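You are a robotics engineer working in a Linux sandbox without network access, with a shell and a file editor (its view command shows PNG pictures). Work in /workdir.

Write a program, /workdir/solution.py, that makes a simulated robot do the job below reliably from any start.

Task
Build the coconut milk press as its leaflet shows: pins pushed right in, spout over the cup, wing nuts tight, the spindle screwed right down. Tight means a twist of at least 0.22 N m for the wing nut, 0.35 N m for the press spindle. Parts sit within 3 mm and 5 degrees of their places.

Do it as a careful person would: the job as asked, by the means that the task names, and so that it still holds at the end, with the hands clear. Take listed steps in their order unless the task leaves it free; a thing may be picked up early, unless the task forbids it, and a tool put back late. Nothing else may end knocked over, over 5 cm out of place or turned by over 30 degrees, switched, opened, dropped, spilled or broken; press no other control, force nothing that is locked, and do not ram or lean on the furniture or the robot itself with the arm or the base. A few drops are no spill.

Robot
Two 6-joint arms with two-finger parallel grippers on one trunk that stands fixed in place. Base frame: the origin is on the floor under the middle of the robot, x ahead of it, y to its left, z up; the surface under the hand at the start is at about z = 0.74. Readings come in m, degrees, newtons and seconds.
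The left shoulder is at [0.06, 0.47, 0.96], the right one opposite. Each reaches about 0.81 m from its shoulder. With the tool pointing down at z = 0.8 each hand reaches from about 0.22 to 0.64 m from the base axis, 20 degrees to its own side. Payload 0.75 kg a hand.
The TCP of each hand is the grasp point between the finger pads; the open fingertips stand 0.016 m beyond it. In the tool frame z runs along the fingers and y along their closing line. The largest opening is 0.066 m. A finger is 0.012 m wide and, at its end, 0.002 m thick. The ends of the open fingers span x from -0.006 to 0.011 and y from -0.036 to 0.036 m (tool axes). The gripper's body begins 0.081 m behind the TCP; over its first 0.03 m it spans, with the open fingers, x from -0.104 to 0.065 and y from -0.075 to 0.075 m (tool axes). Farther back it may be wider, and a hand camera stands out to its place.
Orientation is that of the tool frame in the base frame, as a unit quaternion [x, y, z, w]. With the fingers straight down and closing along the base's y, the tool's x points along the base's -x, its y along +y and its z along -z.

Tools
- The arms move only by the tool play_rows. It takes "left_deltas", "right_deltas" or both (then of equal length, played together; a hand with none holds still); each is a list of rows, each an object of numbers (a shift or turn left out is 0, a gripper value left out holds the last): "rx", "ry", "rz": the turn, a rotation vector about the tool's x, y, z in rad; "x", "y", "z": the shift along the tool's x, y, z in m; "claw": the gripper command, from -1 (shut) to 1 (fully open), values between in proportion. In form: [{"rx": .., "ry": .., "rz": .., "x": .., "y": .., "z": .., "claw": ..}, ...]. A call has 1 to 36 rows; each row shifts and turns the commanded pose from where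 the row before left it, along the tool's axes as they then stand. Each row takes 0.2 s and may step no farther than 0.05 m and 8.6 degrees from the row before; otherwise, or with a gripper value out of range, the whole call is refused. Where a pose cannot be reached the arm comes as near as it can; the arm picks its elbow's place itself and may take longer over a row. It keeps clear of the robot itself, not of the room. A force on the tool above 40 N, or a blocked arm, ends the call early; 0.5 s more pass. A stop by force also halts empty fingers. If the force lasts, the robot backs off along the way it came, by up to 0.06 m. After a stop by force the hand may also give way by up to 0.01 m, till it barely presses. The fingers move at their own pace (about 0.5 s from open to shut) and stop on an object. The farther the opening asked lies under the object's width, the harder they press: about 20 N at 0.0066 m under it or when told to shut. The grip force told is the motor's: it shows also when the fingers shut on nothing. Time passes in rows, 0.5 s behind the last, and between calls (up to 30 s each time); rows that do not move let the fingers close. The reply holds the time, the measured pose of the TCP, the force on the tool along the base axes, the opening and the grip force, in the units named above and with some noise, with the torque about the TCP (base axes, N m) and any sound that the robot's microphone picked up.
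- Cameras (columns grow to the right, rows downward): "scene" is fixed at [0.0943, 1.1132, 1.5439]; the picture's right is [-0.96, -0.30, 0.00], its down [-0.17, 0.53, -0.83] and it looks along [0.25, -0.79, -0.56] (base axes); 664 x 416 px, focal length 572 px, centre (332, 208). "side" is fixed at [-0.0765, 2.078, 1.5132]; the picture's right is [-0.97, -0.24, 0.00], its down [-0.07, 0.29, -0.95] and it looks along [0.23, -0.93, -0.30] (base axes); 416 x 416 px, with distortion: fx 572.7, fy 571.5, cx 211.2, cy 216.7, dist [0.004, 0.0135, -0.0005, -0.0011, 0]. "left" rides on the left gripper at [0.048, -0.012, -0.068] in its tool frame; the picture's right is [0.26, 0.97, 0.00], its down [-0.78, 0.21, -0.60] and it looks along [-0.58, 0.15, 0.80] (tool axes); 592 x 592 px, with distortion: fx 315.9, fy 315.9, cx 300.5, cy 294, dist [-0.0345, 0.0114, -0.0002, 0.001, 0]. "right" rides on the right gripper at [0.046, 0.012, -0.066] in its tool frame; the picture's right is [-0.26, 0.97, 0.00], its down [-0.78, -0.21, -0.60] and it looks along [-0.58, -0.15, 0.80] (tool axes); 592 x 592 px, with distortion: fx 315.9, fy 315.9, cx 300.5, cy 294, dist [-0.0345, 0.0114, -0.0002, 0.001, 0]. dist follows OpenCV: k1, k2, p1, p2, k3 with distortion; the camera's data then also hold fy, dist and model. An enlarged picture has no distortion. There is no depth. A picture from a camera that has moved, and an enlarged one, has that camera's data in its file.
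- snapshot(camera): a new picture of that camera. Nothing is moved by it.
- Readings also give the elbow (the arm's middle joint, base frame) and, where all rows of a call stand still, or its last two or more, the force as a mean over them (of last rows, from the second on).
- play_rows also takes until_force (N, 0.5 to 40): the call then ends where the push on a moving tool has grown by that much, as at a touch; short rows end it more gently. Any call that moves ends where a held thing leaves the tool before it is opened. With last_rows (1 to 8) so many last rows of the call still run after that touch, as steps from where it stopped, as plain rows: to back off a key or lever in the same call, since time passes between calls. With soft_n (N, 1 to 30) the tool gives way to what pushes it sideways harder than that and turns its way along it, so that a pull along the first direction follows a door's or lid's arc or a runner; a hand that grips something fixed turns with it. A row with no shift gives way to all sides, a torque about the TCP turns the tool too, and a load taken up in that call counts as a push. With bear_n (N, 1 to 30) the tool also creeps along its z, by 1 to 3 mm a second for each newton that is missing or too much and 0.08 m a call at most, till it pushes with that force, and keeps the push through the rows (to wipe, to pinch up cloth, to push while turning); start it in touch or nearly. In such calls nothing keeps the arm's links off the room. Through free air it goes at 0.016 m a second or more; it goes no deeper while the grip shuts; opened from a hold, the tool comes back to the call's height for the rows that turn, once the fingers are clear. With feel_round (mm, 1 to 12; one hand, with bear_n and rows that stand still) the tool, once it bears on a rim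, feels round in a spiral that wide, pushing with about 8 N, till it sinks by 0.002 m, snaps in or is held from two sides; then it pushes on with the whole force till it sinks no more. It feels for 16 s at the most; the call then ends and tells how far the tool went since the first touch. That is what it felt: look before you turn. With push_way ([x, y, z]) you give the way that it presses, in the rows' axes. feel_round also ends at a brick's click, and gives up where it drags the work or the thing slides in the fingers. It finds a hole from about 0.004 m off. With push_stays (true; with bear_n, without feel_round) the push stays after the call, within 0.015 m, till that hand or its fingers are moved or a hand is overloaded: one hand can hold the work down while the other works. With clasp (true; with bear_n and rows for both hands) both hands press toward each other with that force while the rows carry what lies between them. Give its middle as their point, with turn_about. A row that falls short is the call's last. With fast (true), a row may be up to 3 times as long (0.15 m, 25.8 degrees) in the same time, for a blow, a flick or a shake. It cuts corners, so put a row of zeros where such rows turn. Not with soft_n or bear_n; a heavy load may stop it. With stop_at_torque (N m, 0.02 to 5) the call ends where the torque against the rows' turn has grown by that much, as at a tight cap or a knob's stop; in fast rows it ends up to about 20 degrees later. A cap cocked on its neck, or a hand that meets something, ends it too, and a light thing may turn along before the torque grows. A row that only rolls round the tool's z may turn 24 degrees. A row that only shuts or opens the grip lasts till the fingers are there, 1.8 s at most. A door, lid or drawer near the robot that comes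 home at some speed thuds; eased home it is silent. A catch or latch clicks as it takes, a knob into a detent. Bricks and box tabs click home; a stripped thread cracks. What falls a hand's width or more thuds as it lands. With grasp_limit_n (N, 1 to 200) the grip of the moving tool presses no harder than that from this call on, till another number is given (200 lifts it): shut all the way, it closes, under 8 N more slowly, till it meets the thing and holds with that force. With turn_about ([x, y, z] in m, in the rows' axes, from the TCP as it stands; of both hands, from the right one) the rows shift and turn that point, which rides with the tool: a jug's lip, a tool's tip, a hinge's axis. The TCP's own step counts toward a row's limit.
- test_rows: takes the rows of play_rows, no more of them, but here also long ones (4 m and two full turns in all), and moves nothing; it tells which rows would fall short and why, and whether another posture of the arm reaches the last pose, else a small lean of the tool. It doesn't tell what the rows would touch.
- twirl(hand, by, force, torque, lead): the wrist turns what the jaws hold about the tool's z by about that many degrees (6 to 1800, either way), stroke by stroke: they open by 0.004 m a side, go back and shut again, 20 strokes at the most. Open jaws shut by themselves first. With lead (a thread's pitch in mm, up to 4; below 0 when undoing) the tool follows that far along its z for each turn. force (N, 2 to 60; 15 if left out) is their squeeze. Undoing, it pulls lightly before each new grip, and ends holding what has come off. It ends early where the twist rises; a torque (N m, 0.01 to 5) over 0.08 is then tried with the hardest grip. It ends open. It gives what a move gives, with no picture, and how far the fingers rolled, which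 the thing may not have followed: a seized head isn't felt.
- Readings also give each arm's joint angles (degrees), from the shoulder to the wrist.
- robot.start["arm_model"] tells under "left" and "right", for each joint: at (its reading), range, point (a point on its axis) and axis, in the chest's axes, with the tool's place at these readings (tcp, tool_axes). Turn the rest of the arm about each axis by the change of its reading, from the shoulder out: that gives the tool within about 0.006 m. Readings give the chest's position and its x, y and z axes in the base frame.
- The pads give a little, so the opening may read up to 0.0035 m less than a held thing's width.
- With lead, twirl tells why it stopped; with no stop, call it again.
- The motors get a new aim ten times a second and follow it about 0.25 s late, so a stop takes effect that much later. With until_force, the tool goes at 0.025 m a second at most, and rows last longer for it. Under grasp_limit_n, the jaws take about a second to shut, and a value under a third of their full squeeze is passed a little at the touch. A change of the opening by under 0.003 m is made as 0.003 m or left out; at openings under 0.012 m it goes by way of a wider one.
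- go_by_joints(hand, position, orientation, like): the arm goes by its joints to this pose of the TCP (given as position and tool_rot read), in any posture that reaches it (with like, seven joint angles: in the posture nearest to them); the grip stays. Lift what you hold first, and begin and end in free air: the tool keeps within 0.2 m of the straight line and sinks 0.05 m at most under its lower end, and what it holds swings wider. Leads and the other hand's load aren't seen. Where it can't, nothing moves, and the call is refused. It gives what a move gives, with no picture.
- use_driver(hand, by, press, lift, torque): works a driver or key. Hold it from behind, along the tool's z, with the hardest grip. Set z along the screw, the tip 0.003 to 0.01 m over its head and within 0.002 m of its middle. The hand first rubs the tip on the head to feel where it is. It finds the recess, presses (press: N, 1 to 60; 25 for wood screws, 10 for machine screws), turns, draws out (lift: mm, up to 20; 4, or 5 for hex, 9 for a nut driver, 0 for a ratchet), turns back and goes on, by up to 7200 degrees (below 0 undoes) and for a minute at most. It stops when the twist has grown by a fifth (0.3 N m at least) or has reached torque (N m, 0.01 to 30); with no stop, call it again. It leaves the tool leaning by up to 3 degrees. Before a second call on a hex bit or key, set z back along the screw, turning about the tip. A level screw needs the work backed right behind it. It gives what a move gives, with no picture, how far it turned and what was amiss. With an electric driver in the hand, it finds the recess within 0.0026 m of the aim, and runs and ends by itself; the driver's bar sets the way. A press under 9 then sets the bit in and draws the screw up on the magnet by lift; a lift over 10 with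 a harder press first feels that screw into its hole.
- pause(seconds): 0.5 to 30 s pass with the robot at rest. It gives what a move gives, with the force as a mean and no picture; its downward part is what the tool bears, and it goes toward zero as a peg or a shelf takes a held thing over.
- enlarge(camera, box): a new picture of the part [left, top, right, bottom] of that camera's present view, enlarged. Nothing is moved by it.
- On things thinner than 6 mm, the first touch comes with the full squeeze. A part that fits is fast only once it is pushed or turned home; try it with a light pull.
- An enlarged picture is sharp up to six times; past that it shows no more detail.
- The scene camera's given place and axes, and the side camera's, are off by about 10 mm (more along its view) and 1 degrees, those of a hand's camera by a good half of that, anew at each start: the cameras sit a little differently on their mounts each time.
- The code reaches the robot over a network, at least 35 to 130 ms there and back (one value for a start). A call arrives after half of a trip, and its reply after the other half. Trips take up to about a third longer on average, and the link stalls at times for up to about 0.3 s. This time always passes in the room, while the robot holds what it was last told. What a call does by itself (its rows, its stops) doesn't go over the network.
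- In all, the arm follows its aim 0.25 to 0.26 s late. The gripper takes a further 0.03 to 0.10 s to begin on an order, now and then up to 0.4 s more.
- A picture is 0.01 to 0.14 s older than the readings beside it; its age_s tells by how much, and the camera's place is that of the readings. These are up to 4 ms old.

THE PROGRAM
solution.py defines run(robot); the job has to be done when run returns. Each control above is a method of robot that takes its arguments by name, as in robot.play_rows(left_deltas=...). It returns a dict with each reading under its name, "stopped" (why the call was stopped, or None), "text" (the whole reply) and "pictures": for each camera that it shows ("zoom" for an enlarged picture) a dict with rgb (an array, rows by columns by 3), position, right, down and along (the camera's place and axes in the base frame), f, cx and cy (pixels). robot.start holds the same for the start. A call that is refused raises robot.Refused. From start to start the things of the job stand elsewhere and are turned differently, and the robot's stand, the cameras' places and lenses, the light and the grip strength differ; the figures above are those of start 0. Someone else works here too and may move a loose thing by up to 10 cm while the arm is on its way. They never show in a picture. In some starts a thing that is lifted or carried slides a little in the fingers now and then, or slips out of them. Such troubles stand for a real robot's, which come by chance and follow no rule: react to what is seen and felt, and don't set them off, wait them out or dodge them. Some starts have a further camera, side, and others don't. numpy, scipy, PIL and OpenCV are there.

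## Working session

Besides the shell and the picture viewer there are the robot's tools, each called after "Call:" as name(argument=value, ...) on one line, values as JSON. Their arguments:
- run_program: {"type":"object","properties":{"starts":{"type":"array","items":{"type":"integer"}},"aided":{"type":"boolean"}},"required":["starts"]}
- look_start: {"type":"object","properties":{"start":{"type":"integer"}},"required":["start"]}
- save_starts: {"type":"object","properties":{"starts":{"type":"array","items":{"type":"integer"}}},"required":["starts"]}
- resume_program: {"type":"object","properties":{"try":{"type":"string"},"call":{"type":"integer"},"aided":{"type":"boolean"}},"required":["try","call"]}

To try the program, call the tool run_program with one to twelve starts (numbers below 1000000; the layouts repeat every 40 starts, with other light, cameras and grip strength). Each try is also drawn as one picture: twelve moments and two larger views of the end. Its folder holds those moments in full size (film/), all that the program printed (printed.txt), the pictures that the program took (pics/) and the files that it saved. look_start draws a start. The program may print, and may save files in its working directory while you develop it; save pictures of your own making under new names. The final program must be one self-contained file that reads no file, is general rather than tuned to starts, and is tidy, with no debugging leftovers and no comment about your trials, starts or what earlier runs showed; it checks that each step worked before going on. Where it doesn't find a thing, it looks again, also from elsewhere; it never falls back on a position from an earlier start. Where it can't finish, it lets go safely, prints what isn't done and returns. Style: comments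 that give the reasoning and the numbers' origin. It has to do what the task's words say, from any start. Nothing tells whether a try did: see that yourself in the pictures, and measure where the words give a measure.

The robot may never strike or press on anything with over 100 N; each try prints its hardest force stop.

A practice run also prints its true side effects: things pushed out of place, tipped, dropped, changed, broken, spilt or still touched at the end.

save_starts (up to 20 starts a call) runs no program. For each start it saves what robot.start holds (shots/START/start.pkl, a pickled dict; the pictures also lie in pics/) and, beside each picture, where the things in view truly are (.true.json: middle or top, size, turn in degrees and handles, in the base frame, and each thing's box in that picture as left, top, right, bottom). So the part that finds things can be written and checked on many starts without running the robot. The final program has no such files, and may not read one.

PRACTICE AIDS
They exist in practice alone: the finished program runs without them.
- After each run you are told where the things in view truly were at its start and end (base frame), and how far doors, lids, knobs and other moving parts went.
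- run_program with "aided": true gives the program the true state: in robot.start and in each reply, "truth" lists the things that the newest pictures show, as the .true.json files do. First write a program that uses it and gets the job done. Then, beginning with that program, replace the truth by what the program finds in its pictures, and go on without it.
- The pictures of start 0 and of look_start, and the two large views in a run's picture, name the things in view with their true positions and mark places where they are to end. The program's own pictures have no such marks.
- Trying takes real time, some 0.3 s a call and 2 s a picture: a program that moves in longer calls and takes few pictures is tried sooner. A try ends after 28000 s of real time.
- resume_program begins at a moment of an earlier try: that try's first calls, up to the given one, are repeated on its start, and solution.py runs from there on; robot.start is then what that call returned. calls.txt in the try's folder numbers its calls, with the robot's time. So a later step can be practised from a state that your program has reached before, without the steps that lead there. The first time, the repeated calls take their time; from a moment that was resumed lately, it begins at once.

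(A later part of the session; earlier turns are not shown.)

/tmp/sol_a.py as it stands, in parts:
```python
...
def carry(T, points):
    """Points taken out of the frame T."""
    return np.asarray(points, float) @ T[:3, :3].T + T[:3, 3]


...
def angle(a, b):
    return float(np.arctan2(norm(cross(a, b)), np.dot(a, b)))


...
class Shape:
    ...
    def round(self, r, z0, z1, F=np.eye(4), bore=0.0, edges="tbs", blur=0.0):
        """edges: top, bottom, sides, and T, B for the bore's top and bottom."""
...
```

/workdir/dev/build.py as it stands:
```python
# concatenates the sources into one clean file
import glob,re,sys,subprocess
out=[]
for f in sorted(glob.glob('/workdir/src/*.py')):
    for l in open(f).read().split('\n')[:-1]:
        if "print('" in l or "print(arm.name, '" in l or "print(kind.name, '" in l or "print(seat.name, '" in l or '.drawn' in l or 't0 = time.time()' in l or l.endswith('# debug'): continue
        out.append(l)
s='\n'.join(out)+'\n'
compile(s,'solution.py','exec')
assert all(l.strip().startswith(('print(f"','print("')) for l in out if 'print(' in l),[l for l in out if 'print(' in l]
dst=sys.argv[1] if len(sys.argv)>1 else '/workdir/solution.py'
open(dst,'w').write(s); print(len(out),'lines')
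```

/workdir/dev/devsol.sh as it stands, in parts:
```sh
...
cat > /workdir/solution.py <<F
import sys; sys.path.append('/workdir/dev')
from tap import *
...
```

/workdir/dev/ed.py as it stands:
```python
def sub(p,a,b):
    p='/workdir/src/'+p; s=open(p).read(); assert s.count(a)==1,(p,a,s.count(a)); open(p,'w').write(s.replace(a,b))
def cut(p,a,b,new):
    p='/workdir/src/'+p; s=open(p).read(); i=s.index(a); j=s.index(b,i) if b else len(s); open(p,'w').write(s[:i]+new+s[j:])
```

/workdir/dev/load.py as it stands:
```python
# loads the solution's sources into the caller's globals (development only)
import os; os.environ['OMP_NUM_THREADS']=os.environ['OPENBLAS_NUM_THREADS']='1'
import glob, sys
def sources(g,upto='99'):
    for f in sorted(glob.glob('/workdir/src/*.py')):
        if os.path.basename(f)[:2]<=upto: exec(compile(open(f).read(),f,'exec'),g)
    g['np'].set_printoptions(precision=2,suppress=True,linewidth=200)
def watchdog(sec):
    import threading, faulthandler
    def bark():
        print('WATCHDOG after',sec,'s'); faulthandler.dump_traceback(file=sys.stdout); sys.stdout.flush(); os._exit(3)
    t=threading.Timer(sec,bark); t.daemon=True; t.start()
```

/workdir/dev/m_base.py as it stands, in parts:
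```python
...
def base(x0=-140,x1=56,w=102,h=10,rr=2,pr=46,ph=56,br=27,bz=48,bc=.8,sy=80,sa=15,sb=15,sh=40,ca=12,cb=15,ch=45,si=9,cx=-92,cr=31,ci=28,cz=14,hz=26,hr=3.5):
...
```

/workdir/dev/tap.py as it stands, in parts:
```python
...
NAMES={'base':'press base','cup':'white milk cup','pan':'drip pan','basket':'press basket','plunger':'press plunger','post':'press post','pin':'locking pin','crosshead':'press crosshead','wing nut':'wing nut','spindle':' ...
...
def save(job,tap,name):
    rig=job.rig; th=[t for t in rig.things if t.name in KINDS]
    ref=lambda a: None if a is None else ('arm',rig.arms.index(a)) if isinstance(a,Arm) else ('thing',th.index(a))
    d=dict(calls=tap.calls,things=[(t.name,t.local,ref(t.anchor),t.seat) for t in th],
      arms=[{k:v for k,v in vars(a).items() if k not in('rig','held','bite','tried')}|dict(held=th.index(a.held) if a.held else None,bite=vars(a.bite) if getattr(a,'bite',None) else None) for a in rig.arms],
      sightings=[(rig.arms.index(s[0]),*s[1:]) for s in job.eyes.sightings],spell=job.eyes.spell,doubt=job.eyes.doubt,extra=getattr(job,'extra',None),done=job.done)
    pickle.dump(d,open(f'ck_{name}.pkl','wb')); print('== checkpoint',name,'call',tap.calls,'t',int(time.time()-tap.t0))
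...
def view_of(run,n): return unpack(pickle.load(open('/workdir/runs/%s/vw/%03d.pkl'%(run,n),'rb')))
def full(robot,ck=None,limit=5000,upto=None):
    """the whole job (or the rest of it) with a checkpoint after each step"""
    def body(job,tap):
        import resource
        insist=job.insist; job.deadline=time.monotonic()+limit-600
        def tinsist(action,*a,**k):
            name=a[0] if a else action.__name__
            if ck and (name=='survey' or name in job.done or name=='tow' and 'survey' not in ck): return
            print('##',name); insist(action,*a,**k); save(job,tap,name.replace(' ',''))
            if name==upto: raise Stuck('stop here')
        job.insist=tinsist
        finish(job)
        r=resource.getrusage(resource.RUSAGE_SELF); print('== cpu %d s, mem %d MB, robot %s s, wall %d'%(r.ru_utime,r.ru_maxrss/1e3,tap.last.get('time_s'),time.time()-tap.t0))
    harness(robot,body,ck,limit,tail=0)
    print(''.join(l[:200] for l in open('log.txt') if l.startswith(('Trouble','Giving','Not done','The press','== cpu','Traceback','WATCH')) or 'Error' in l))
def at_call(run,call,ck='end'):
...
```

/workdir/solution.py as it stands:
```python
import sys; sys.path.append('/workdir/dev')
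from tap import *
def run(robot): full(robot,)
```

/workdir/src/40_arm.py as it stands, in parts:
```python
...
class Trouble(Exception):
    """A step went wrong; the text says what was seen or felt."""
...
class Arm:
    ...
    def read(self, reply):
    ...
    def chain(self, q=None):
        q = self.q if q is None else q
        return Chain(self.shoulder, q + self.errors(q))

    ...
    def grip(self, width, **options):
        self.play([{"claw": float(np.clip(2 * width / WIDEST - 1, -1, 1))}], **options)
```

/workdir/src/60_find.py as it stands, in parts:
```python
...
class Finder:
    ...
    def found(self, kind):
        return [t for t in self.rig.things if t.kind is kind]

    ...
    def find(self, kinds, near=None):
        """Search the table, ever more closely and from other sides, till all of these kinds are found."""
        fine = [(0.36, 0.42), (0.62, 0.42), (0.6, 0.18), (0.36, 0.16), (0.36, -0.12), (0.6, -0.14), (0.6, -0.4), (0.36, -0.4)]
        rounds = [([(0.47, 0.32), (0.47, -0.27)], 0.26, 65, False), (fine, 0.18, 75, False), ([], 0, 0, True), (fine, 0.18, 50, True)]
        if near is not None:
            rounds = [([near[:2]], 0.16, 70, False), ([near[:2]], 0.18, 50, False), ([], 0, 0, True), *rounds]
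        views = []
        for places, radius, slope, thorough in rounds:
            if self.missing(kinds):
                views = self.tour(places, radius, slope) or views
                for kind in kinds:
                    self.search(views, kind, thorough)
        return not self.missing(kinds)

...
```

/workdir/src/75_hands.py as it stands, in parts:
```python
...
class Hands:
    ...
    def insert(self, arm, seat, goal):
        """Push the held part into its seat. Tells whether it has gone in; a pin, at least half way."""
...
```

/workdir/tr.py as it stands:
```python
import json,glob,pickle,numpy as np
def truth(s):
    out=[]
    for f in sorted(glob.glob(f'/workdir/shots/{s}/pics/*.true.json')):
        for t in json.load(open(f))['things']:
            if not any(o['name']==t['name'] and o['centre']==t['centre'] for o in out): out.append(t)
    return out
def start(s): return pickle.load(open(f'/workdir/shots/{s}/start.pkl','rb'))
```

```bash
cd /workdir; export OMP_NUM_THREADS=1 OPENBLAS_NUM_THREADS=1; cat > /tmp/e.py <<'E'
import sys; sys.path.insert(0,'/workdir/dev')
from ed import *
sub('60_find.py','''[([near[:2]], 0.16, 70, False), ([near[:2]], 0.18, 50, False), ([], 0, 0, True), *rounds]''','''[([near[:2]], 0.17, 75, False), ([], 0, 0, True), ([near[:2]], 0.2, 50, True), *rounds]''')
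p='/workdir/dev/tap.py'; s=open(p).read()
s=s.replace('''def full(robot,ck=None,limit=5000,upto=None):''','''def dropper(job,tap,chance,seed):
    """practice only: now and then let the carried part go somewhere on its way"""
    rng=np.random.default_rng(seed); rig=job.rig; count={}
    for arm in rig.arms:
        def run(*paths,step=0.035,arm=arm,real=arm.run):
            T=arm.chain(np.array([paths[0][0],paths[-1][-1]])).T
            key=len(job.done)
            if arm.held and arm.held.kind is not BASE and norm(T[0,:3,3]-T[1,:3,3])>.08 and step==.035 and not count.get(key) and getattr(job,'stepping',0):
                count[key]=1
                if rng.random()<(chance.get(arm.held.name,0) if isinstance(chance,dict) else chance):
                    path=np.vstack(paths); real(path[:max(2,int(len(path)*rng.uniform(.1,1)))]); t=arm.held
                    print('   DROP',t.name,t.middle/MM,'over base',carry(inv(job.finder.base.T),t.middle)/MM,'call',tap.calls)
                    arm.grip(arm.width+.014); arm.grip(0)
                    raise Trouble('the held thing left the tool (test)')
            real(*paths,step=step)
        arm.run=run
    again=job.finder.find_again
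    def find_again(thing):
        again(thing); print('   FOUND',thing.name,[(np.round(t.middle/MM).tolist(),round(angle(t.T[:3,2],Z)/DEG)) for t in job.finder.found(thing.kind) if not t.seat],'TRUE',[(t['centre'],t.get('tilt')) for t in tap.truth.get(NAMES.get(thing.name),[])])
    job.finder.find_again=find_again
def full(robot,ck=None,limit=5000,upto=None,drops=0,seed=0):''')
s=s.replace('''        insist=job.insist; job.deadline''','''        dropper(job,tap,drops,seed+int(abs(robot.start['left_position'][0]+robot.start['right_position'][1]*7)*1e5))
        insist=job.insist; job.deadline''')
s=s.replace("print('##',name); insist(","job.stepping=name in STEPS; print('##',name); insist(")
s=s.replace("l.startswith(('Trouble','Giving'","l.startswith(('Giving'")
open(p,'w').write(s)
E
python /tmp/e.py; cat dev/devsol.sh; dev/devsol.sh "drops=0.45,limit=5400"; cat solution.py; python dev/build.py /tmp/sol.py; python -m pyflakes /tmp/sol.py 2>&1 | head
```

```text
#!/bin/bash
# usage: devsol.sh "args of full()"
cat > /workdir/solution.py <<F
import sys; sys.path.append('/workdir/dev')
from tap import *
def run(robot): full(robot,$1)
F
import sys; sys.path.append('/workdir/dev')
from tap import *
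def run(robot): full(robot,drops=0.45,limit=5400)
3031 lines
python3.13: No module named pyflakes
```

Call:
run_program(starts=[50,51,52,53,54,55,56,57,58], aided=true)

```text
start 50: the program ran to its end; ended at 222 s after 109 calls; force stops 0; side effects: none; picture: runs/044_start50/film.png
truly, at the start (base frame, m): press base middle [0.498, -0.043, 0.768], turned -84.0 degrees; white milk cup middle [0.323, 0.346, 0.767], turned -26.0 degrees; drip pan middle [0.584, 0.211, 0.763], turned -141.0 degrees; press basket middle [0.473, 0.385, 0.777], turned 21.0 degrees; press plunger middle [0.327, -0.079, 0.777], turned -174.0 degrees; press post middle [0.579, -0.265, 0.831], turned -88.0 degrees; locking pin middle [0.404, -0.288, 0.755], turned -171.0 degrees; press post middle [0.581, -0.325, 0.831], turned -88.0 degrees; locking pin middle [0.383, -0.36, 0.755], turned -114.0 degrees; press crosshead middle [0.491, -0.353, 0.761], turned -88.0 degrees; wing nut middle [0.358, -0.527, 0.748], turned 140.0 degrees; wing nut middle [0.428, -0.424, 0.759], turned -88.0 degrees; press spindle middle [0.617, -0.47, 0.762], turned 38.0 degrees; press basket board middle [0.47, 0.225, 0.744], turned -90.0 degrees; press frame board middle [0.481, -0.353, 0.765], turned -88.0 degrees
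truly, at the end (base frame, m): press base middle [0.498, -0.043, 0.768], turned -84.0 degrees; white milk cup middle [0.323, 0.346, 0.767], turned -26.0 degrees; drip pan middle [0.584, 0.211, 0.763], turned -141.0 degrees; press basket middle [0.473, 0.385, 0.777], turned 21.0 degrees; press plunger middle [0.327, -0.079, 0.777], turned -174.0 degrees; press post middle [0.579, -0.265, 0.831], turned -88.0 degrees; locking pin middle [0.404, -0.288, 0.755], turned -171.0 degrees; press post middle [0.581, -0.325, 0.831], turned -88.0 degrees; locking pin middle [0.383, -0.36, 0.755], turned -114.0 degrees; press crosshead middle [0.491, -0.353, 0.761], turned -88.0 degrees; wing nut middle [0.358, -0.527, 0.748], turned 140.0 degrees; wing nut middle [0.428, -0.424, 0.759], turned -88.0 degrees; press spindle middle [0.617, -0.47, 0.762], turned 38.0 degrees; press frame board middle [0.481, -0.353, 0.765], turned -88.0 degrees
Traceback (most recent call last):
AttributeError: Can't get local object 'dropper.<locals>.run'
Traceback (most recent call last):
AttributeError: Can't get local object 'dropper.<locals>.run'

start 51: the program ran to its end; ended at 112 s after 67 calls; force stops 0; side effects: none; picture: runs/044_start51/film.png
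truly, at the start (base frame, m): press base middle [0.484, 0.048, 0.768], turned -89.0 degrees; white milk cup middle [0.318, 0.457, 0.766], turned 32.0 degrees; drip pan middle [0.435, 0.389, 0.763], turned 176.0 degrees; press basket middle [0.573, 0.426, 0.78], turned -23.0 degrees; press plunger middle [0.527, 0.22, 0.785], turned -4.0 degrees; press post middle [0.591, -0.163, 0.831], turned -91.0 degrees; locking pin middle [0.327, -0.161, 0.747], turned 25.0 degrees; press post middle [0.589, -0.223, 0.831], turned -91.0 degrees; locking pin middle [0.337, -0.25, 0.751], turned -133.0 degrees; press crosshead middle [0.499, -0.246, 0.761], turned -91.0 degrees; wing nut middle [0.362, -0.378, 0.749], turned -81.0 degrees; wing nut middle [0.394, -0.439, 0.748], turned 126.0 degrees; press spindle middle [0.579, -0.379, 0.755], turned -13.0 degrees; press basket board middle [0.47, 0.325, 0.744], turned -90.0 degrees; press frame board middle [0.489, -0.246, 0.765], turned -91.0 degrees
truly, at the end (base frame, m): press base middle [0.484, 0.048, 0.768], turned -89.0 degrees; white milk cup middle [0.318, 0.457, 0.766], turned 32.0 degrees; drip pan middle [0.435, 0.389, 0.763], turned 176.0 degrees; press basket middle [0.573, 0.426, 0.78], turned -23.0 degrees; press plunger middle [0.527, 0.22, 0.785], turned -4.0 degrees; press post middle [0.591, -0.163, 0.831], turned -91.0 degrees; locking pin middle [0.327, -0.161, 0.747], turned 25.0 degrees; press post middle [0.589, -0.223, 0.831], turned -91.0 degrees; locking pin middle [0.337, -0.25, 0.751], turned -133.0 degrees; press crosshead middle [0.499, -0.246, 0.761], turned -91.0 degrees; wing nut middle [0.362, -0.378, 0.749], turned -81.0 degrees; wing nut middle [0.394, -0.439, 0.748], turned 126.0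 degrees; press spindle middle [0.579, -0.379, 0.755], turned -13.0 degrees; press basket board middle [0.47, 0.325, 0.744], turned -90.0 degrees
Traceback (most recent call last):
AttributeError: Can't get local object 'dropper.<locals>.run'
Traceback (most recent call last):
AttributeError: Can't get local object 'dropper.<locals>.run'

start 52: the program ran to its end; ended at 109 s after 65 calls; force stops 0; side effects: none; picture: runs/044_start52/film.png
truly, at the start (base frame, m): press base middle [0.459, 0.008, 0.768], turned -84.0 degrees; white milk cup middle [0.719, 0.342, 0.759], turned 37.0 degrees; drip pan middle [0.342, 0.248, 0.763], turned -32.0 degrees; press basket middle [0.514, 0.371, 0.78], turned -18.0 degrees; press plunger middle [0.509, 0.216, 0.785], turned -73.0 degrees; press post middle [0.568, -0.162, 0.831], turned -87.0 degrees; locking pin middle [0.344, -0.187, 0.755], turned 170.0 degrees; press post middle [0.572, -0.222, 0.831], turned -87.0 degrees; locking pin middle [0.327, -0.284, 0.755], turned 66.0 degrees; press crosshead middle [0.484, -0.253, 0.761], turned -87.0 degrees; wing nut middle [0.318, -0.425, 0.748], turned 180.0 degrees; wing nut middle [0.4, -0.394, 0.749], turned 81.0 degrees; press spindle middle [0.612, -0.37, 0.76], turned -143.0 degrees; press frame board middle [0.474, -0.253, 0.765], turned -87.0 degrees; press basket board middle [0.48, 0.305, 0.744], turned -106.0 degrees
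truly, at the end (base frame, m): press base middle [0.459, 0.008, 0.768], turned -84.0 degrees; white milk cup middle [0.719, 0.342, 0.759], turned 37.0 degrees; drip pan middle [0.342, 0.248, 0.763], turned -32.0 degrees; press basket middle [0.514, 0.371, 0.78], turned -18.0 degrees; press plunger middle [0.509, 0.216, 0.785], turned -73.0 degrees; press post middle [0.568, -0.162, 0.831], turned -87.0 degrees; locking pin middle [0.344, -0.187, 0.755], turned 170.0 degrees; press post middle [0.572, -0.222, 0.831], turned -87.0 degrees; locking pin middle [0.327, -0.284, 0.755], turned 66.0 degrees; press crosshead middle [0.484, -0.253, 0.761], turned -87.0 degrees; wing nut middle [0.318, -0.425, 0.748], turned 180.0 degrees; wing nut middle [0.4, -0.394, 0.749], turned 81.0 degrees; press spindle middle [0.612, -0.37, 0.76], turned -143.0 degrees; press basket board middle [0.48, 0.305, 0.744], turned -106.0 degrees; press frame board middle [0.474, -0.253, 0.765], turned -87.0 degrees
Traceback (most recent call last):
AttributeError: Can't get local object 'dropper.<locals>.run'
Traceback (most recent call last):
AttributeError: Can't get local object 'dropper.<locals>.run'

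start 53: the program ran to its end; ended at 121 s after 79 calls; force stops 0; side effects: none; picture: runs/044_start53/film.png
truly, at the start (base frame, m): press base middle [0.495, 0.082, 0.768], turned -88.0 degrees; white milk cup middle [0.341, 0.472, 0.767], turned 142.0 degrees; drip pan middle [0.36, 0.321, 0.763], turned -119.0 degrees; press basket middle [0.518, 0.431, 0.78], turned 177.0 degrees; press plunger middle [0.546, 0.259, 0.785], turned -142.0 degrees; press post middle [0.566, -0.143, 0.831], turned -89.0 degrees; locking pin middle [0.341, -0.181, 0.755], turned 150.0 degrees; press post middle [0.567, -0.203, 0.831], turned -89.0 degrees; locking pin middle [0.371, -0.243, 0.755], turned -110.0 degrees; press crosshead middle [0.477, -0.23, 0.761], turned -89.0 degrees; wing nut middle [0.355, -0.37, 0.748], turned 39.0 degrees; wing nut middle [0.489, -0.369, 0.748], turned -30.0 degrees; press spindle middle [0.598, -0.292, 0.76], turned 37.0 degrees; press frame board middle [0.467, -0.23, 0.765], turned -89.0 degrees
truly, at the end (base frame, m): press base middle [0.495, 0.082, 0.768], turned -88.0 degrees; white milk cup middle [0.341, 0.472, 0.767], turned 142.0 degrees; drip pan middle [0.36, 0.321, 0.763], turned -119.0 degrees; press basket middle [0.518, 0.431, 0.78], turned 177.0 degrees; press plunger middle [0.546, 0.259, 0.785], turned -142.0 degrees; press post middle [0.566, -0.143, 0.831], turned -89.0 degrees; locking pin middle [0.341, -0.181, 0.755], turned 150.0 degrees; press post middle [0.567, -0.203, 0.831], turned -89.0 degrees; locking pin middle [0.371, -0.243, 0.755], turned -110.0 degrees; press crosshead middle [0.477, -0.23, 0.761], turned -89.0 degrees; wing nut middle [0.355, -0.37, 0.748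], turned 39.0 degrees; wing nut middle [0.489, -0.369, 0.748], turned -30.0 degrees; press spindle middle [0.598, -0.292, 0.76], turned 37.0 degrees; press basket board middle [0.463, 0.363, 0.744], turned -93.0 degrees
Traceback (most recent call last):
AttributeError: Can't get local object 'dropper.<locals>.run'
Traceback (most recent call last):
AttributeError: Can't get local object 'dropper.<locals>.run'

start 54: the program ran to its end; ended at 120 s after 65 calls; force stops 0; side effects: none; picture: runs/044_start54/film.png
truly, at the start (base frame, m): press base middle [0.511, -0.036, 0.768], turned -112.0 degrees; white milk cup middle [0.509, 0.338, 0.767], turned -98.0 degrees; drip pan middle [0.467, 0.224, 0.763], turned -89.0 degrees; press basket middle [0.66, 0.399, 0.778], turned -101.0 degrees; press plunger middle [0.657, 0.163, 0.785], turned -177.0 degrees; press post middle [0.62, -0.23, 0.831], turned -90.0 degrees; locking pin middle [0.386, -0.224, 0.755], turned -55.0 degrees; press post middle [0.62, -0.29, 0.831], turned -90.0 degrees; locking pin middle [0.395, -0.317, 0.755], turned -32.0 degrees; press crosshead middle [0.53, -0.315, 0.761], turned -90.0 degrees; wing nut middle [0.353, -0.405, 0.748], turned -82.0 degrees; wing nut middle [0.479, -0.462, 0.748], turned -56.0 degrees; press spindle middle [0.663, -0.427, 0.76], turned -146.0 degrees; press frame board middle [0.52, -0.315, 0.765], turned -90.0 degrees; press basket board middle [0.525, 0.275, 0.744], turned -89.0 degrees
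truly, at the end (base frame, m): press base middle [0.511, -0.036, 0.768], turned -112.0 degrees; white milk cup middle [0.509, 0.338, 0.767], turned -98.0 degrees; drip pan middle [0.467, 0.224, 0.763], turned -89.0 degrees; press basket middle [0.66, 0.399, 0.778], turned -101.0 degrees; press plunger middle [0.657, 0.163, 0.785], turned -177.0 degrees; press post middle [0.62, -0.23, 0.831], turned -90.0 degrees; locking pin middle [0.386, -0.224, 0.755], turned -55.0 degrees; press post middle [0.62, -0.29, 0.831], turned -90.0 degrees; locking pin middle [0.395, -0.317, 0.755], turned -32.0 degrees; press crosshead middle [0.53, -0.315, 0.761], turned -90.0 degrees; wing nut middle [0.353, -0.405, 0.748], turned -82.0 degrees; wing nut middle [0.479, -0.462, 0.748], turned -56.0 degrees; press spindle middle [0.663, -0.427, 0.76], turned -146.0 degrees; press frame board middle [0.52, -0.315, 0.765], turned -90.0 degrees
Traceback (most recent call last):
AttributeError: Can't get local object 'dropper.<locals>.run'
Traceback (most recent call last):
AttributeError: Can't get local object 'dropper.<locals>.run'

start 55: the program ran to its end; ended at 118 s after 78 calls; force stops 0; side effects: none; picture: runs/044_start55/film.png
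truly, at the start (base frame, m): press base middle [0.504, 0.009, 0.768], turned -83.0 degrees; white milk cup middle [0.424, 0.484, 0.759], turned -167.0 degrees; drip pan middle [0.351, 0.305, 0.763], turned -179.0 degrees; press basket middle [0.64, 0.374, 0.78], turned 108.0 degrees; press plunger middle [0.565, 0.177, 0.783], turned 13.0 degrees; press post middle [0.559, -0.187, 0.831], turned -89.0 degrees; locking pin middle [0.32, -0.099, 0.747], turned -59.0 degrees; press post middle [0.559, -0.247, 0.831], turned -89.0 degrees; locking pin middle [0.341, -0.241, 0.755], turned 34.0 degrees; press crosshead middle [0.47, -0.273, 0.761], turned -89.0 degrees; wing nut middle [0.313, -0.32, 0.756], turned -47.0 degrees; wing nut middle [0.374, -0.315, 0.756], turned -171.0 degrees; press spindle middle [0.545, -0.332, 0.793], turned -89.0 degrees; press frame board middle [0.46, -0.273, 0.765], turned -89.0 degrees
truly, at the end (base frame, m): press base middle [0.504, 0.009, 0.768], turned -83.0 degrees; white milk cup middle [0.424, 0.484, 0.759], turned -167.0 degrees; drip pan middle [0.351, 0.305, 0.763], turned -179.0 degrees; press basket middle [0.64, 0.374, 0.78], turned 108.0 degrees; press plunger middle [0.565, 0.177, 0.783], turned 13.0 degrees; press post middle [0.559, -0.187, 0.831], turned -89.0 degrees; locking pin middle [0.32, -0.099, 0.747], turned -59.0 degrees; press post middle [0.559, -0.247, 0.831], turned -89.0 degrees; locking pin middle [0.341, -0.241, 0.755], turned 34.0 degrees; press crosshead middle [0.47, -0.273, 0.761], turned -89.0 degrees; wing nut middle [0.313, -0.32, 0.756], turned -47.0 degrees; wing nut middle [0.374, -0.315, 0.756], turned -171.0 degrees; press spindle middle [0.545, -0.332, 0.793], turned -89.0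 degrees; press basket board middle [0.485, 0.311, 0.744], turned -87.0 degrees; press frame board middle [0.46, -0.273, 0.765], turned -89.0 degrees
Traceback (most recent call last):
AttributeError: Can't get local object 'dropper.<locals>.run'
Traceback (most recent call last):
AttributeError: Can't get local object 'dropper.<locals>.run'

start 56: the program ran to its end; ended at 175 s after 83 calls; force stops 0; side effects: none; picture: runs/044_start56/film.png
truly, at the start (base frame, m): press base middle [0.488, 0.154, 0.768], turned -86.0 degrees; white milk cup middle [0.345, 0.501, 0.766], turned -9.0 degrees; drip pan middle [0.438, 0.388, 0.763], turned -93.0 degrees; press basket middle [0.559, 0.503, 0.78], turned -14.0 degrees; press plunger middle [0.694, 0.41, 0.777], turned 47.0 degrees; press post middle [0.543, -0.085, 0.831], turned -86.0 degrees; locking pin middle [0.329, -0.055, 0.75], turned -158.0 degrees; press post middle [0.548, -0.145, 0.831], turned -86.0 degrees; locking pin middle [0.335, -0.176, 0.755], turned 84.0 degrees; press crosshead middle [0.46, -0.177, 0.761], turned -86.0 degrees; wing nut middle [0.297, -0.263, 0.749], turned 140.0 degrees; wing nut middle [0.418, -0.267, 0.756], turned 93.0 degrees; press spindle middle [0.534, -0.267, 0.76], turned 51.0 degrees; press frame board middle [0.45, -0.178, 0.765], turned -86.0 degrees; press basket board middle [0.499, 0.434, 0.744], turned -93.0 degrees
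truly, at the end (base frame, m): press base middle [0.488, 0.154, 0.768], turned -86.0 degrees; white milk cup middle [0.345, 0.501, 0.766], turned -9.0 degrees; drip pan middle [0.438, 0.388, 0.763], turned -93.0 degrees; press basket middle [0.559, 0.503, 0.78], turned -14.0 degrees; press plunger middle [0.694, 0.41, 0.777], turned 47.0 degrees; press post middle [0.543, -0.085, 0.831], turned -86.0 degrees; locking pin middle [0.329, -0.055, 0.75], turned -158.0 degrees; press post middle [0.548, -0.145, 0.831], turned -86.0 degrees; locking pin middle [0.335, -0.176, 0.755], turned 84.0 degrees; press crosshead middle [0.46, -0.177, 0.761], turned -86.0 degrees; wing nut middle [0.297, -0.263, 0.749], turned 140.0 degrees; wing nut middle [0.418, -0.267, 0.756], turned 93.0 degrees; press spindle middle [0.534, -0.267, 0.76], turned 51.0 degrees; press basket board middle [0.499, 0.434, 0.744], turned -93.0 degrees
Traceback (most recent call last):
AttributeError: Can't get local object 'dropper.<locals>.run'
Traceback (most recent call last):
AttributeError: Can't get local object 'dropper.<locals>.run'

start 57: the program ran to its end; ended at 211 s after 100 calls; force stops 0; side effects: none; picture: runs/044_start57/film.png
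truly, at the start (base frame, m): press base middle [0.454, 0.06, 0.768], turned -86.0 degrees; white milk cup middle [0.347, 0.452, 0.767], turned 141.0 degrees; drip pan middle [0.417, 0.294, 0.763], turned 117.0 degrees; press basket middle [0.604, 0.445, 0.78], turned 171.0 degrees; press plunger middle [0.568, 0.328, 0.785], turned -88.0 degrees; press post middle [0.581, -0.12, 0.831], turned -87.0 degrees; locking pin middle [0.3, -0.152, 0.747], turned 161.0 degrees; press post middle [0.584, -0.18, 0.831], turned -87.0 degrees; locking pin middle [0.322, -0.214, 0.751], turned 68.0 degrees; press crosshead middle [0.495, -0.21, 0.761], turned -87.0 degrees; wing nut middle [0.39, -0.348, 0.752], turned -116.0 degrees; wing nut middle [0.453, -0.38, 0.748], turned -72.0 degrees; press spindle middle [0.664, -0.259, 0.754], turned -43.0 degrees; press basket board middle [0.477, 0.385, 0.744], turned -88.0 degrees; press frame board middle [0.485, -0.21, 0.765], turned -87.0 degrees
truly, at the end (base frame, m): press base middle [0.454, 0.06, 0.768], turned -86.0 degrees; white milk cup middle [0.347, 0.452, 0.767], turned 141.0 degrees; drip pan middle [0.417, 0.294, 0.763], turned 117.0 degrees; press basket middle [0.604, 0.445, 0.78], turned 171.0 degrees; press plunger middle [0.568, 0.328, 0.785], turned -88.0 degrees; press post middle [0.581, -0.12, 0.831], turned -87.0 degrees; locking pin middle [0.3, -0.152, 0.747], turned 161.0 degrees; press post middle [0.584, -0.18, 0.831], turned -87.0 degrees; locking pin middle [0.322, -0.214, 0.751], turned 68.0 degrees; press crosshead middle [0.495, -0.21, 0.761], turned -87.0 degrees; wing nut middle [0.39, -0.348, 0.752], turned -116.0 degrees; wing nut middle [0.453, -0.38, 0.748], turned -72.0 degrees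; press spindle middle [0.664, -0.259, 0.754], turned -43.0 degrees; press basket board middle [0.477, 0.385, 0.744], turned -88.0 degrees
Traceback (most recent call last):
AttributeError: Can't get local object 'dropper.<locals>.run'
Traceback (most recent call last):
AttributeError: Can't get local object 'dropper.<locals>.run'

start 58: the program ran to its end; ended at 221 s after 100 calls; force stops 0; side effects: none; picture: runs/044_start58/film.png
truly, at the start (base frame, m): press base middle [0.525, -0.042, 0.768], turned -99.0 degrees; white milk cup middle [0.377, 0.357, 0.767], turned 123.0 degrees; drip pan middle [0.424, 0.211, 0.763], turned -35.0 degrees; press basket middle [0.669, 0.355, 0.78], turned -70.0 degrees; press plunger middle [0.636, 0.175, 0.785], turned -34.0 degrees; press post middle [0.612, -0.228, 0.831], turned -84.0 degrees; locking pin middle [0.425, -0.274, 0.755], turned -96.0 degrees; press post middle [0.618, -0.288, 0.831], turned -84.0 degrees; locking pin middle [0.453, -0.332, 0.755], turned -42.0 degrees; press crosshead middle [0.531, -0.322, 0.761], turned -84.0 degrees; wing nut middle [0.35, -0.344, 0.754], turned 129.0 degrees; wing nut middle [0.514, -0.457, 0.753], turned 66.0 degrees; press spindle middle [0.648, -0.369, 0.76], turned -4.0 degrees; press frame board middle [0.521, -0.323, 0.765], turned -84.0 degrees
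truly, at the end (base frame, m): press base middle [0.525, -0.042, 0.768], turned -99.0 degrees; white milk cup middle [0.377, 0.357, 0.767], turned 123.0 degrees; drip pan middle [0.424, 0.211, 0.763], turned -35.0 degrees; press basket middle [0.669, 0.355, 0.78], turned -70.0 degrees; press plunger middle [0.636, 0.175, 0.785], turned -34.0 degrees; press post middle [0.612, -0.228, 0.831], turned -84.0 degrees; locking pin middle [0.425, -0.274, 0.755], turned -96.0 degrees; press post middle [0.618, -0.288, 0.831], turned -84.0 degrees; locking pin middle [0.453, -0.332, 0.755], turned -42.0 degrees; press crosshead middle [0.531, -0.322, 0.761], turned -84.0 degrees; wing nut middle [0.35, -0.344, 0.754], turned 129.0 degrees; wing nut middle [0.514, -0.457, 0.753], turned 66.0 degrees; press spindle middle [0.648, -0.369, 0.76], turned -4.0 degrees; press frame board middle [0.521, -0.323, 0.765], turned -84.0 degrees; press basket board middle [0.525, 0.28, 0.744], turned -90.0 degrees
Traceback (most recent call last):
AttributeError: Can't get local object 'dropper.<locals>.run'
Traceback (most recent call last):
AttributeError: Can't get local object 'dropper.<locals>.run'
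```

```bash
cd /workdir; sed -i "s/if k not in('rig','held','bite','tried')/if k not in('rig','held','bite','tried','run')/" dev/tap.py; for s in 50 51 52 53 54 55 56 57 58; do echo "== $s $(grep -c ' close ' runs/044_start$s/log.txt) $(grep '^mount' runs/044_start$s/log.txt | cut -c1-16 | tr '\n' ' ') $(grep -o 'score 0.[0-9]*' runs/044_start$s/log.txt | cut -c7- | sort | head -1) $(grep '^leaflet' runs/044_start$s/log.txt | cut -c1-40)"; grep ' close ' runs/044_start$s/log.txt | sed 's/ v[0-9]* close//; s/  */ /g; s/\.[0-9]* / /2g' | awk '{for(i=1;i<=NF;i++) if($i~/^0\.[0-9][0-9]$/){ if($i<0.72) print "   ",$0; break}}' | cut -c1-70 | head -12; done
```

```text
== 50 20 mount left 0.772 mount right 0.76  0.74 leaflet 2.7s [(0.81, [791, -58, 872]), (
     frame board 0.43 [465 223 765 ] tilt 0
     basket board 0.71 [ 479 -349 744 ] tilt 0
     basket board 0.65 [465 223 744 ] tilt 0
     basket board 0.65 [465 223 744 ] tilt 0
     spindle 0.31 [628 406 751.87] tilt 94
     spindle 0.14 [531 350 785 ] tilt 164
     frame board 0.64 [466 226 765 ] tilt 0
     frame board 0.41 [441 251 765 ] tilt 0
== 51 16 mount left 0.761 mount right 0.79  0.69 leaflet 0.6s [(0.83, [783, 22, 872]), (0
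     basket board 0.60 [387 339 744 ] tilt 0
     basket board 0.51 [473 365 744 ] tilt 0
     basket board 0.62 [472 322 744 ] tilt 0
== 52 14 mount left 0.757 mount right 0.67  0.60 leaflet 0.7s [(0.82, [810, 47, 872]), (0
     basket board 0.68 [479 304 744 ] tilt 0
     pin 0.68 [ 326 -283 756.62] tilt 89
== 53 14 mount left 0.821 mount right 0.74  0.68 leaflet 0.5s [(0.78, [820, 67, 872]), (0
     basket board 0.70 [454 364 744 ] tilt 0
== 54 14 mount left 0.770 mount right 0.85  0.64 leaflet 1.2s [(0.85, [849, 5, 872]), (0.
     basket 0.59 [661 398 780.68] tilt 8
== 55 14 mount left 0.871 mount right 0.81  0.74 leaflet 2.1s [(0.8, [812, 21, 872]), (0.
     frame board 0.63 [ 450 -277 765 ] tilt 0
     basket board 0.69 [486 305 744 ] tilt 0
     pin 0.70 [ 315 -101 747.49] tilt 91
== 56 15 mount left 0.820 mount right 0.78  0.72 leaflet 1.0s [(0.79, [792, 124, 872]), (
     frame board 0.52 [492 436 765 ] tilt 0
     frame board 0.57 [491 437 765 ] tilt 0
== 57 16 mount left 0.799 mount right 0.81  0.74 leaflet 0.5s [(0.87, [817, 55, 872]), (0
     spindle 0.59 [ 660 -257 753.13] tilt 81
     wing nut 0.34 [ 390 -341 756.05] tilt 76
     pin 0.66 [ 301 -152 752.73] tilt 92
     wing nut 0.19 [251 11 753.15] tilt 69
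== 58 16 mount left 0.794 mount right 0.78  0.68 leaflet 0.6s [(0.82, [826, -13, 872]), (
     basket board 0.66 [526 279 744 ] tilt 0
     basket board 0.49 [460 280 744 ] tilt 0
     basket board 0.48 [436 199 744 ] tilt 0
```

```bash
cd /workdir; export OMP_NUM_THREADS=1 OPENBLAS_NUM_THREADS=1; for s in 50 56 51 58; do echo == $s; grep 'board' runs/044_start$s/log.txt | cut -c1-170; done; grep -n "def board_shape" -A16 src/30_parts.py; dev/mo r11 044_start50 r14 r15 @044_start56 r14 r15 @044_start51 r14 @044_start58 r14
```

```text
== 50
frame board 11.7s [(0.68, [466, 230, 765]), (0.68, [466, 232, 765]), (0.58, [457, 223, 765]), (0.43, [466, 223, 765]), (0.43, [409, 229, 765])]
  v16 close frame board 0.43 [465.97 223.37 765.  ] tilt 0
basket board 6.4s [(0.88, [478, -349, 744]), (0.85, [466, 229, 744]), (0.66, [437, 233, 744]), (0.65, [466, 223, 744]), (0.61, [381, 239, 744])]
  v17 close basket board 0.71 [ 479.18 -349.43  744.  ] tilt 0
  v18 close basket board 0.65 [465.91 223.48 744.  ] tilt 0
  v19 close basket board 0.65 [465.51 223.37 744.  ] tilt 0
frame board 13.5s [(0.42, [406, 267, 765]), (0.41, [407, 224, 765]), (0.39, [383, 250, 765]), (0.38, [538, 245, 765]), (0.33, [541, 223, 765])]
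frame board 14.2s [(0.42, [406, 267, 765]), (0.41, [407, 224, 765]), (0.39, [383, 250, 765]), (0.38, [538, 245, 765]), (0.33, [541, 223, 765])]
frame board 7.6s [(0.59, [467, 226, 765]), (0.51, [436, 253, 765]), (0.5, [444, 251, 765]), (0.35, [782, -427, 765]), (0.34, [402, 226, 765])]
  v50 close frame board 0.64 [466.85 226.94 765.  ] tilt 0
  v51 close frame board 0.41 [441.83 251.28 765.  ] tilt 0
== 56
frame board 12.7s [(0.62, [491, 435, 765]), (0.49, [492, 437, 765]), (0.48, [491, 437, 765]), (0.48, [491, 437, 765]), (0.41, [419, -152, 765])]
  v16 close frame board 0.52 [492.13 436.82 765.  ] tilt 0
basket board 4.7s [(0.86, [446, -175, 744]), (0.83, [491, 437, 744]), (0.77, [492, 437, 744]), (0.77, [492, 437, 744]), (0.75, [492, 437, 744])]
  v17 close basket board 0.87 [ 446.86 -175.34  744.  ] tilt 0
frame board 9.8s [(0.72, [492, 436, 765]), (0.72, [492, 436, 765]), (0.36, [806, 460, 765]), (0.35, [396, 441, 765]), (0.3, [795, 460, 765])]
  v35 close frame board 0.57 [491.62 437.02 765.  ] tilt 0
== 51
frame board 5.2s [(0.79, [490, -247, 765]), (0.79, [490, -247, 765]), (0.78, [490, -247, 765]), (0.38, [472, 365, 765]), (0.36, [333, -244, 765])]
  v16 close frame board 0.82 [ 490.46 -247.42  765.  ] tilt 0
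basket board 1.7s [(0.6, [387, 340, 744]), (0.6, [387, 340, 744]), (0.6, [386, 340, 744]), (0.56, [472, 365, 744]), (0.54, [472, 322, 744])]
  v17 close basket board 0.60 [387.59 339.54 744.  ] tilt 0
  v18 close basket board 0.51 [473.44 365.83 744.  ] tilt 0
  v19 close basket board 0.62 [472.87 322.1  744.  ] tilt 0
== 58
frame board 5.2s [(0.79, [519, -322, 765]), (0.78, [519, -322, 765]), (0.48, [527, 279, 765]), (0.36, [469, -327, 765]), (0.35, [407, -333, 765])]
  v16 close frame board 0.77 [ 520.56 -321.63  765.  ] tilt 0
basket board 5.5s [(0.71, [527, 279, 744]), (0.67, [526, 279, 744]), (0.61, [461, 280, 744]), (0.61, [461, 280, 744]), (0.57, [436, 198, 744])]
  v17 close basket board 0.66 [526.8  279.64 744.  ] tilt 0
  v18 close basket board 0.49 [460.3 280.  744. ] tilt 0
  v19 close basket board 0.48 [436.34 199.76 744.  ] tilt 0
36:def board_shape(holders):
37-    s = Shape(3)
38-    s.prism(rectangle(-150, 150, -125, 125), 0, 8, blur=0.3)
39-    if holders:
40-        for y in (85, 25):
41-            s.prism(square(15), 8, 24, shift(100, y))
42-            s.loop(square(10), 24, shift(100, y))
43-        s.round(18, 8, 50, shift(85, -60), bore=8.9, edges="tbsT")
44-    return s.finish()
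45-
46-
47-def cup_shape():
48-    s = Shape(2)
49-    s.round(26, 0, 2.5, edges="b", blur=0.2)
50-    s.round(26.2, 2.5, 19, bore=25.5, edges="")
51-    s.round(27.1, 19, 37, bore=26.4, edges="")
52-    s.round(28, 37, 38, bore=26.5, edges="tT")
```

View /workdir/v/r11.png

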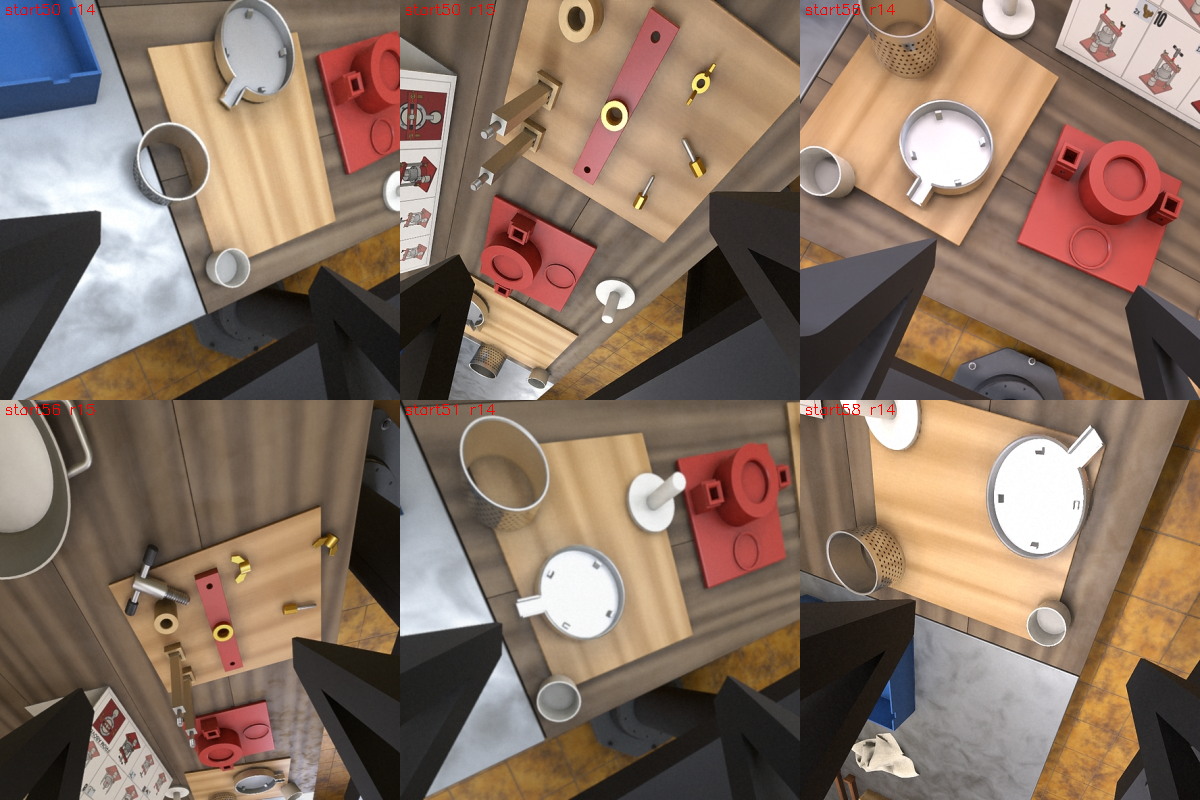

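```bash
cd /workdir; python - <<'E'
import tr,collections
c=collections.Counter()
for s in range(40):
    try:
        for t in tr.truth(s):
            if 'board' in t['name']: c[t['name'],tuple(t['size'])]+=1
    except Exception as e: pass
print(c)
E
grep -n "BOARD" src/*.py | grep -v "^src/30" | cut -c1-170
```

```text
Counter({('press frame board', (0.25, 0.3, 0.05)): 40, ('press basket board', (0.25, 0.3, 0.008)): 38})
src/45_things.py:76:BOARD_PAINT = [(x, y, 8) for x in range(-135, 136, 45) for y in range(-110, 111, 44)]
src/45_things.py:77:FRAME_BOARD = Kind("frame board", board_shape(True), colour="wood", paint=BOARD_PAINT)
src/45_things.py:78:BASKET_BOARD = Kind("basket board", board_shape(False), 2, colour="wood", paint=BOARD_PAINT)
src/45_things.py:111:FIXTURES = (FRAME_BOARD, BASKET_BOARD, LEAFLET)
src/45_things.py:114:TOPS = {kind: (np.array([-0.15, -0.125]), np.array([0.15, 0.125]), BOARD) for kind in (FRAME_BOARD, BASKET_BOARD)}
src/45_things.py:117:HOLDERS = {POST: [[shift(100 * MM, y * MM, BOARD)] for y in (85, 25)],
src/60_find.py:166:        for board in self.found(FRAME_BOARD):
src/60_find.py:354:        self.find((FRAME_BOARD, BASKET_BOARD, *PARTS))
src/80_tow.py:64:        boards = [t.middle[0] for t in rig.things if t.kind in (FRAME_BOARD, BASKET_BOARD)] or [base.middle[0]]
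```

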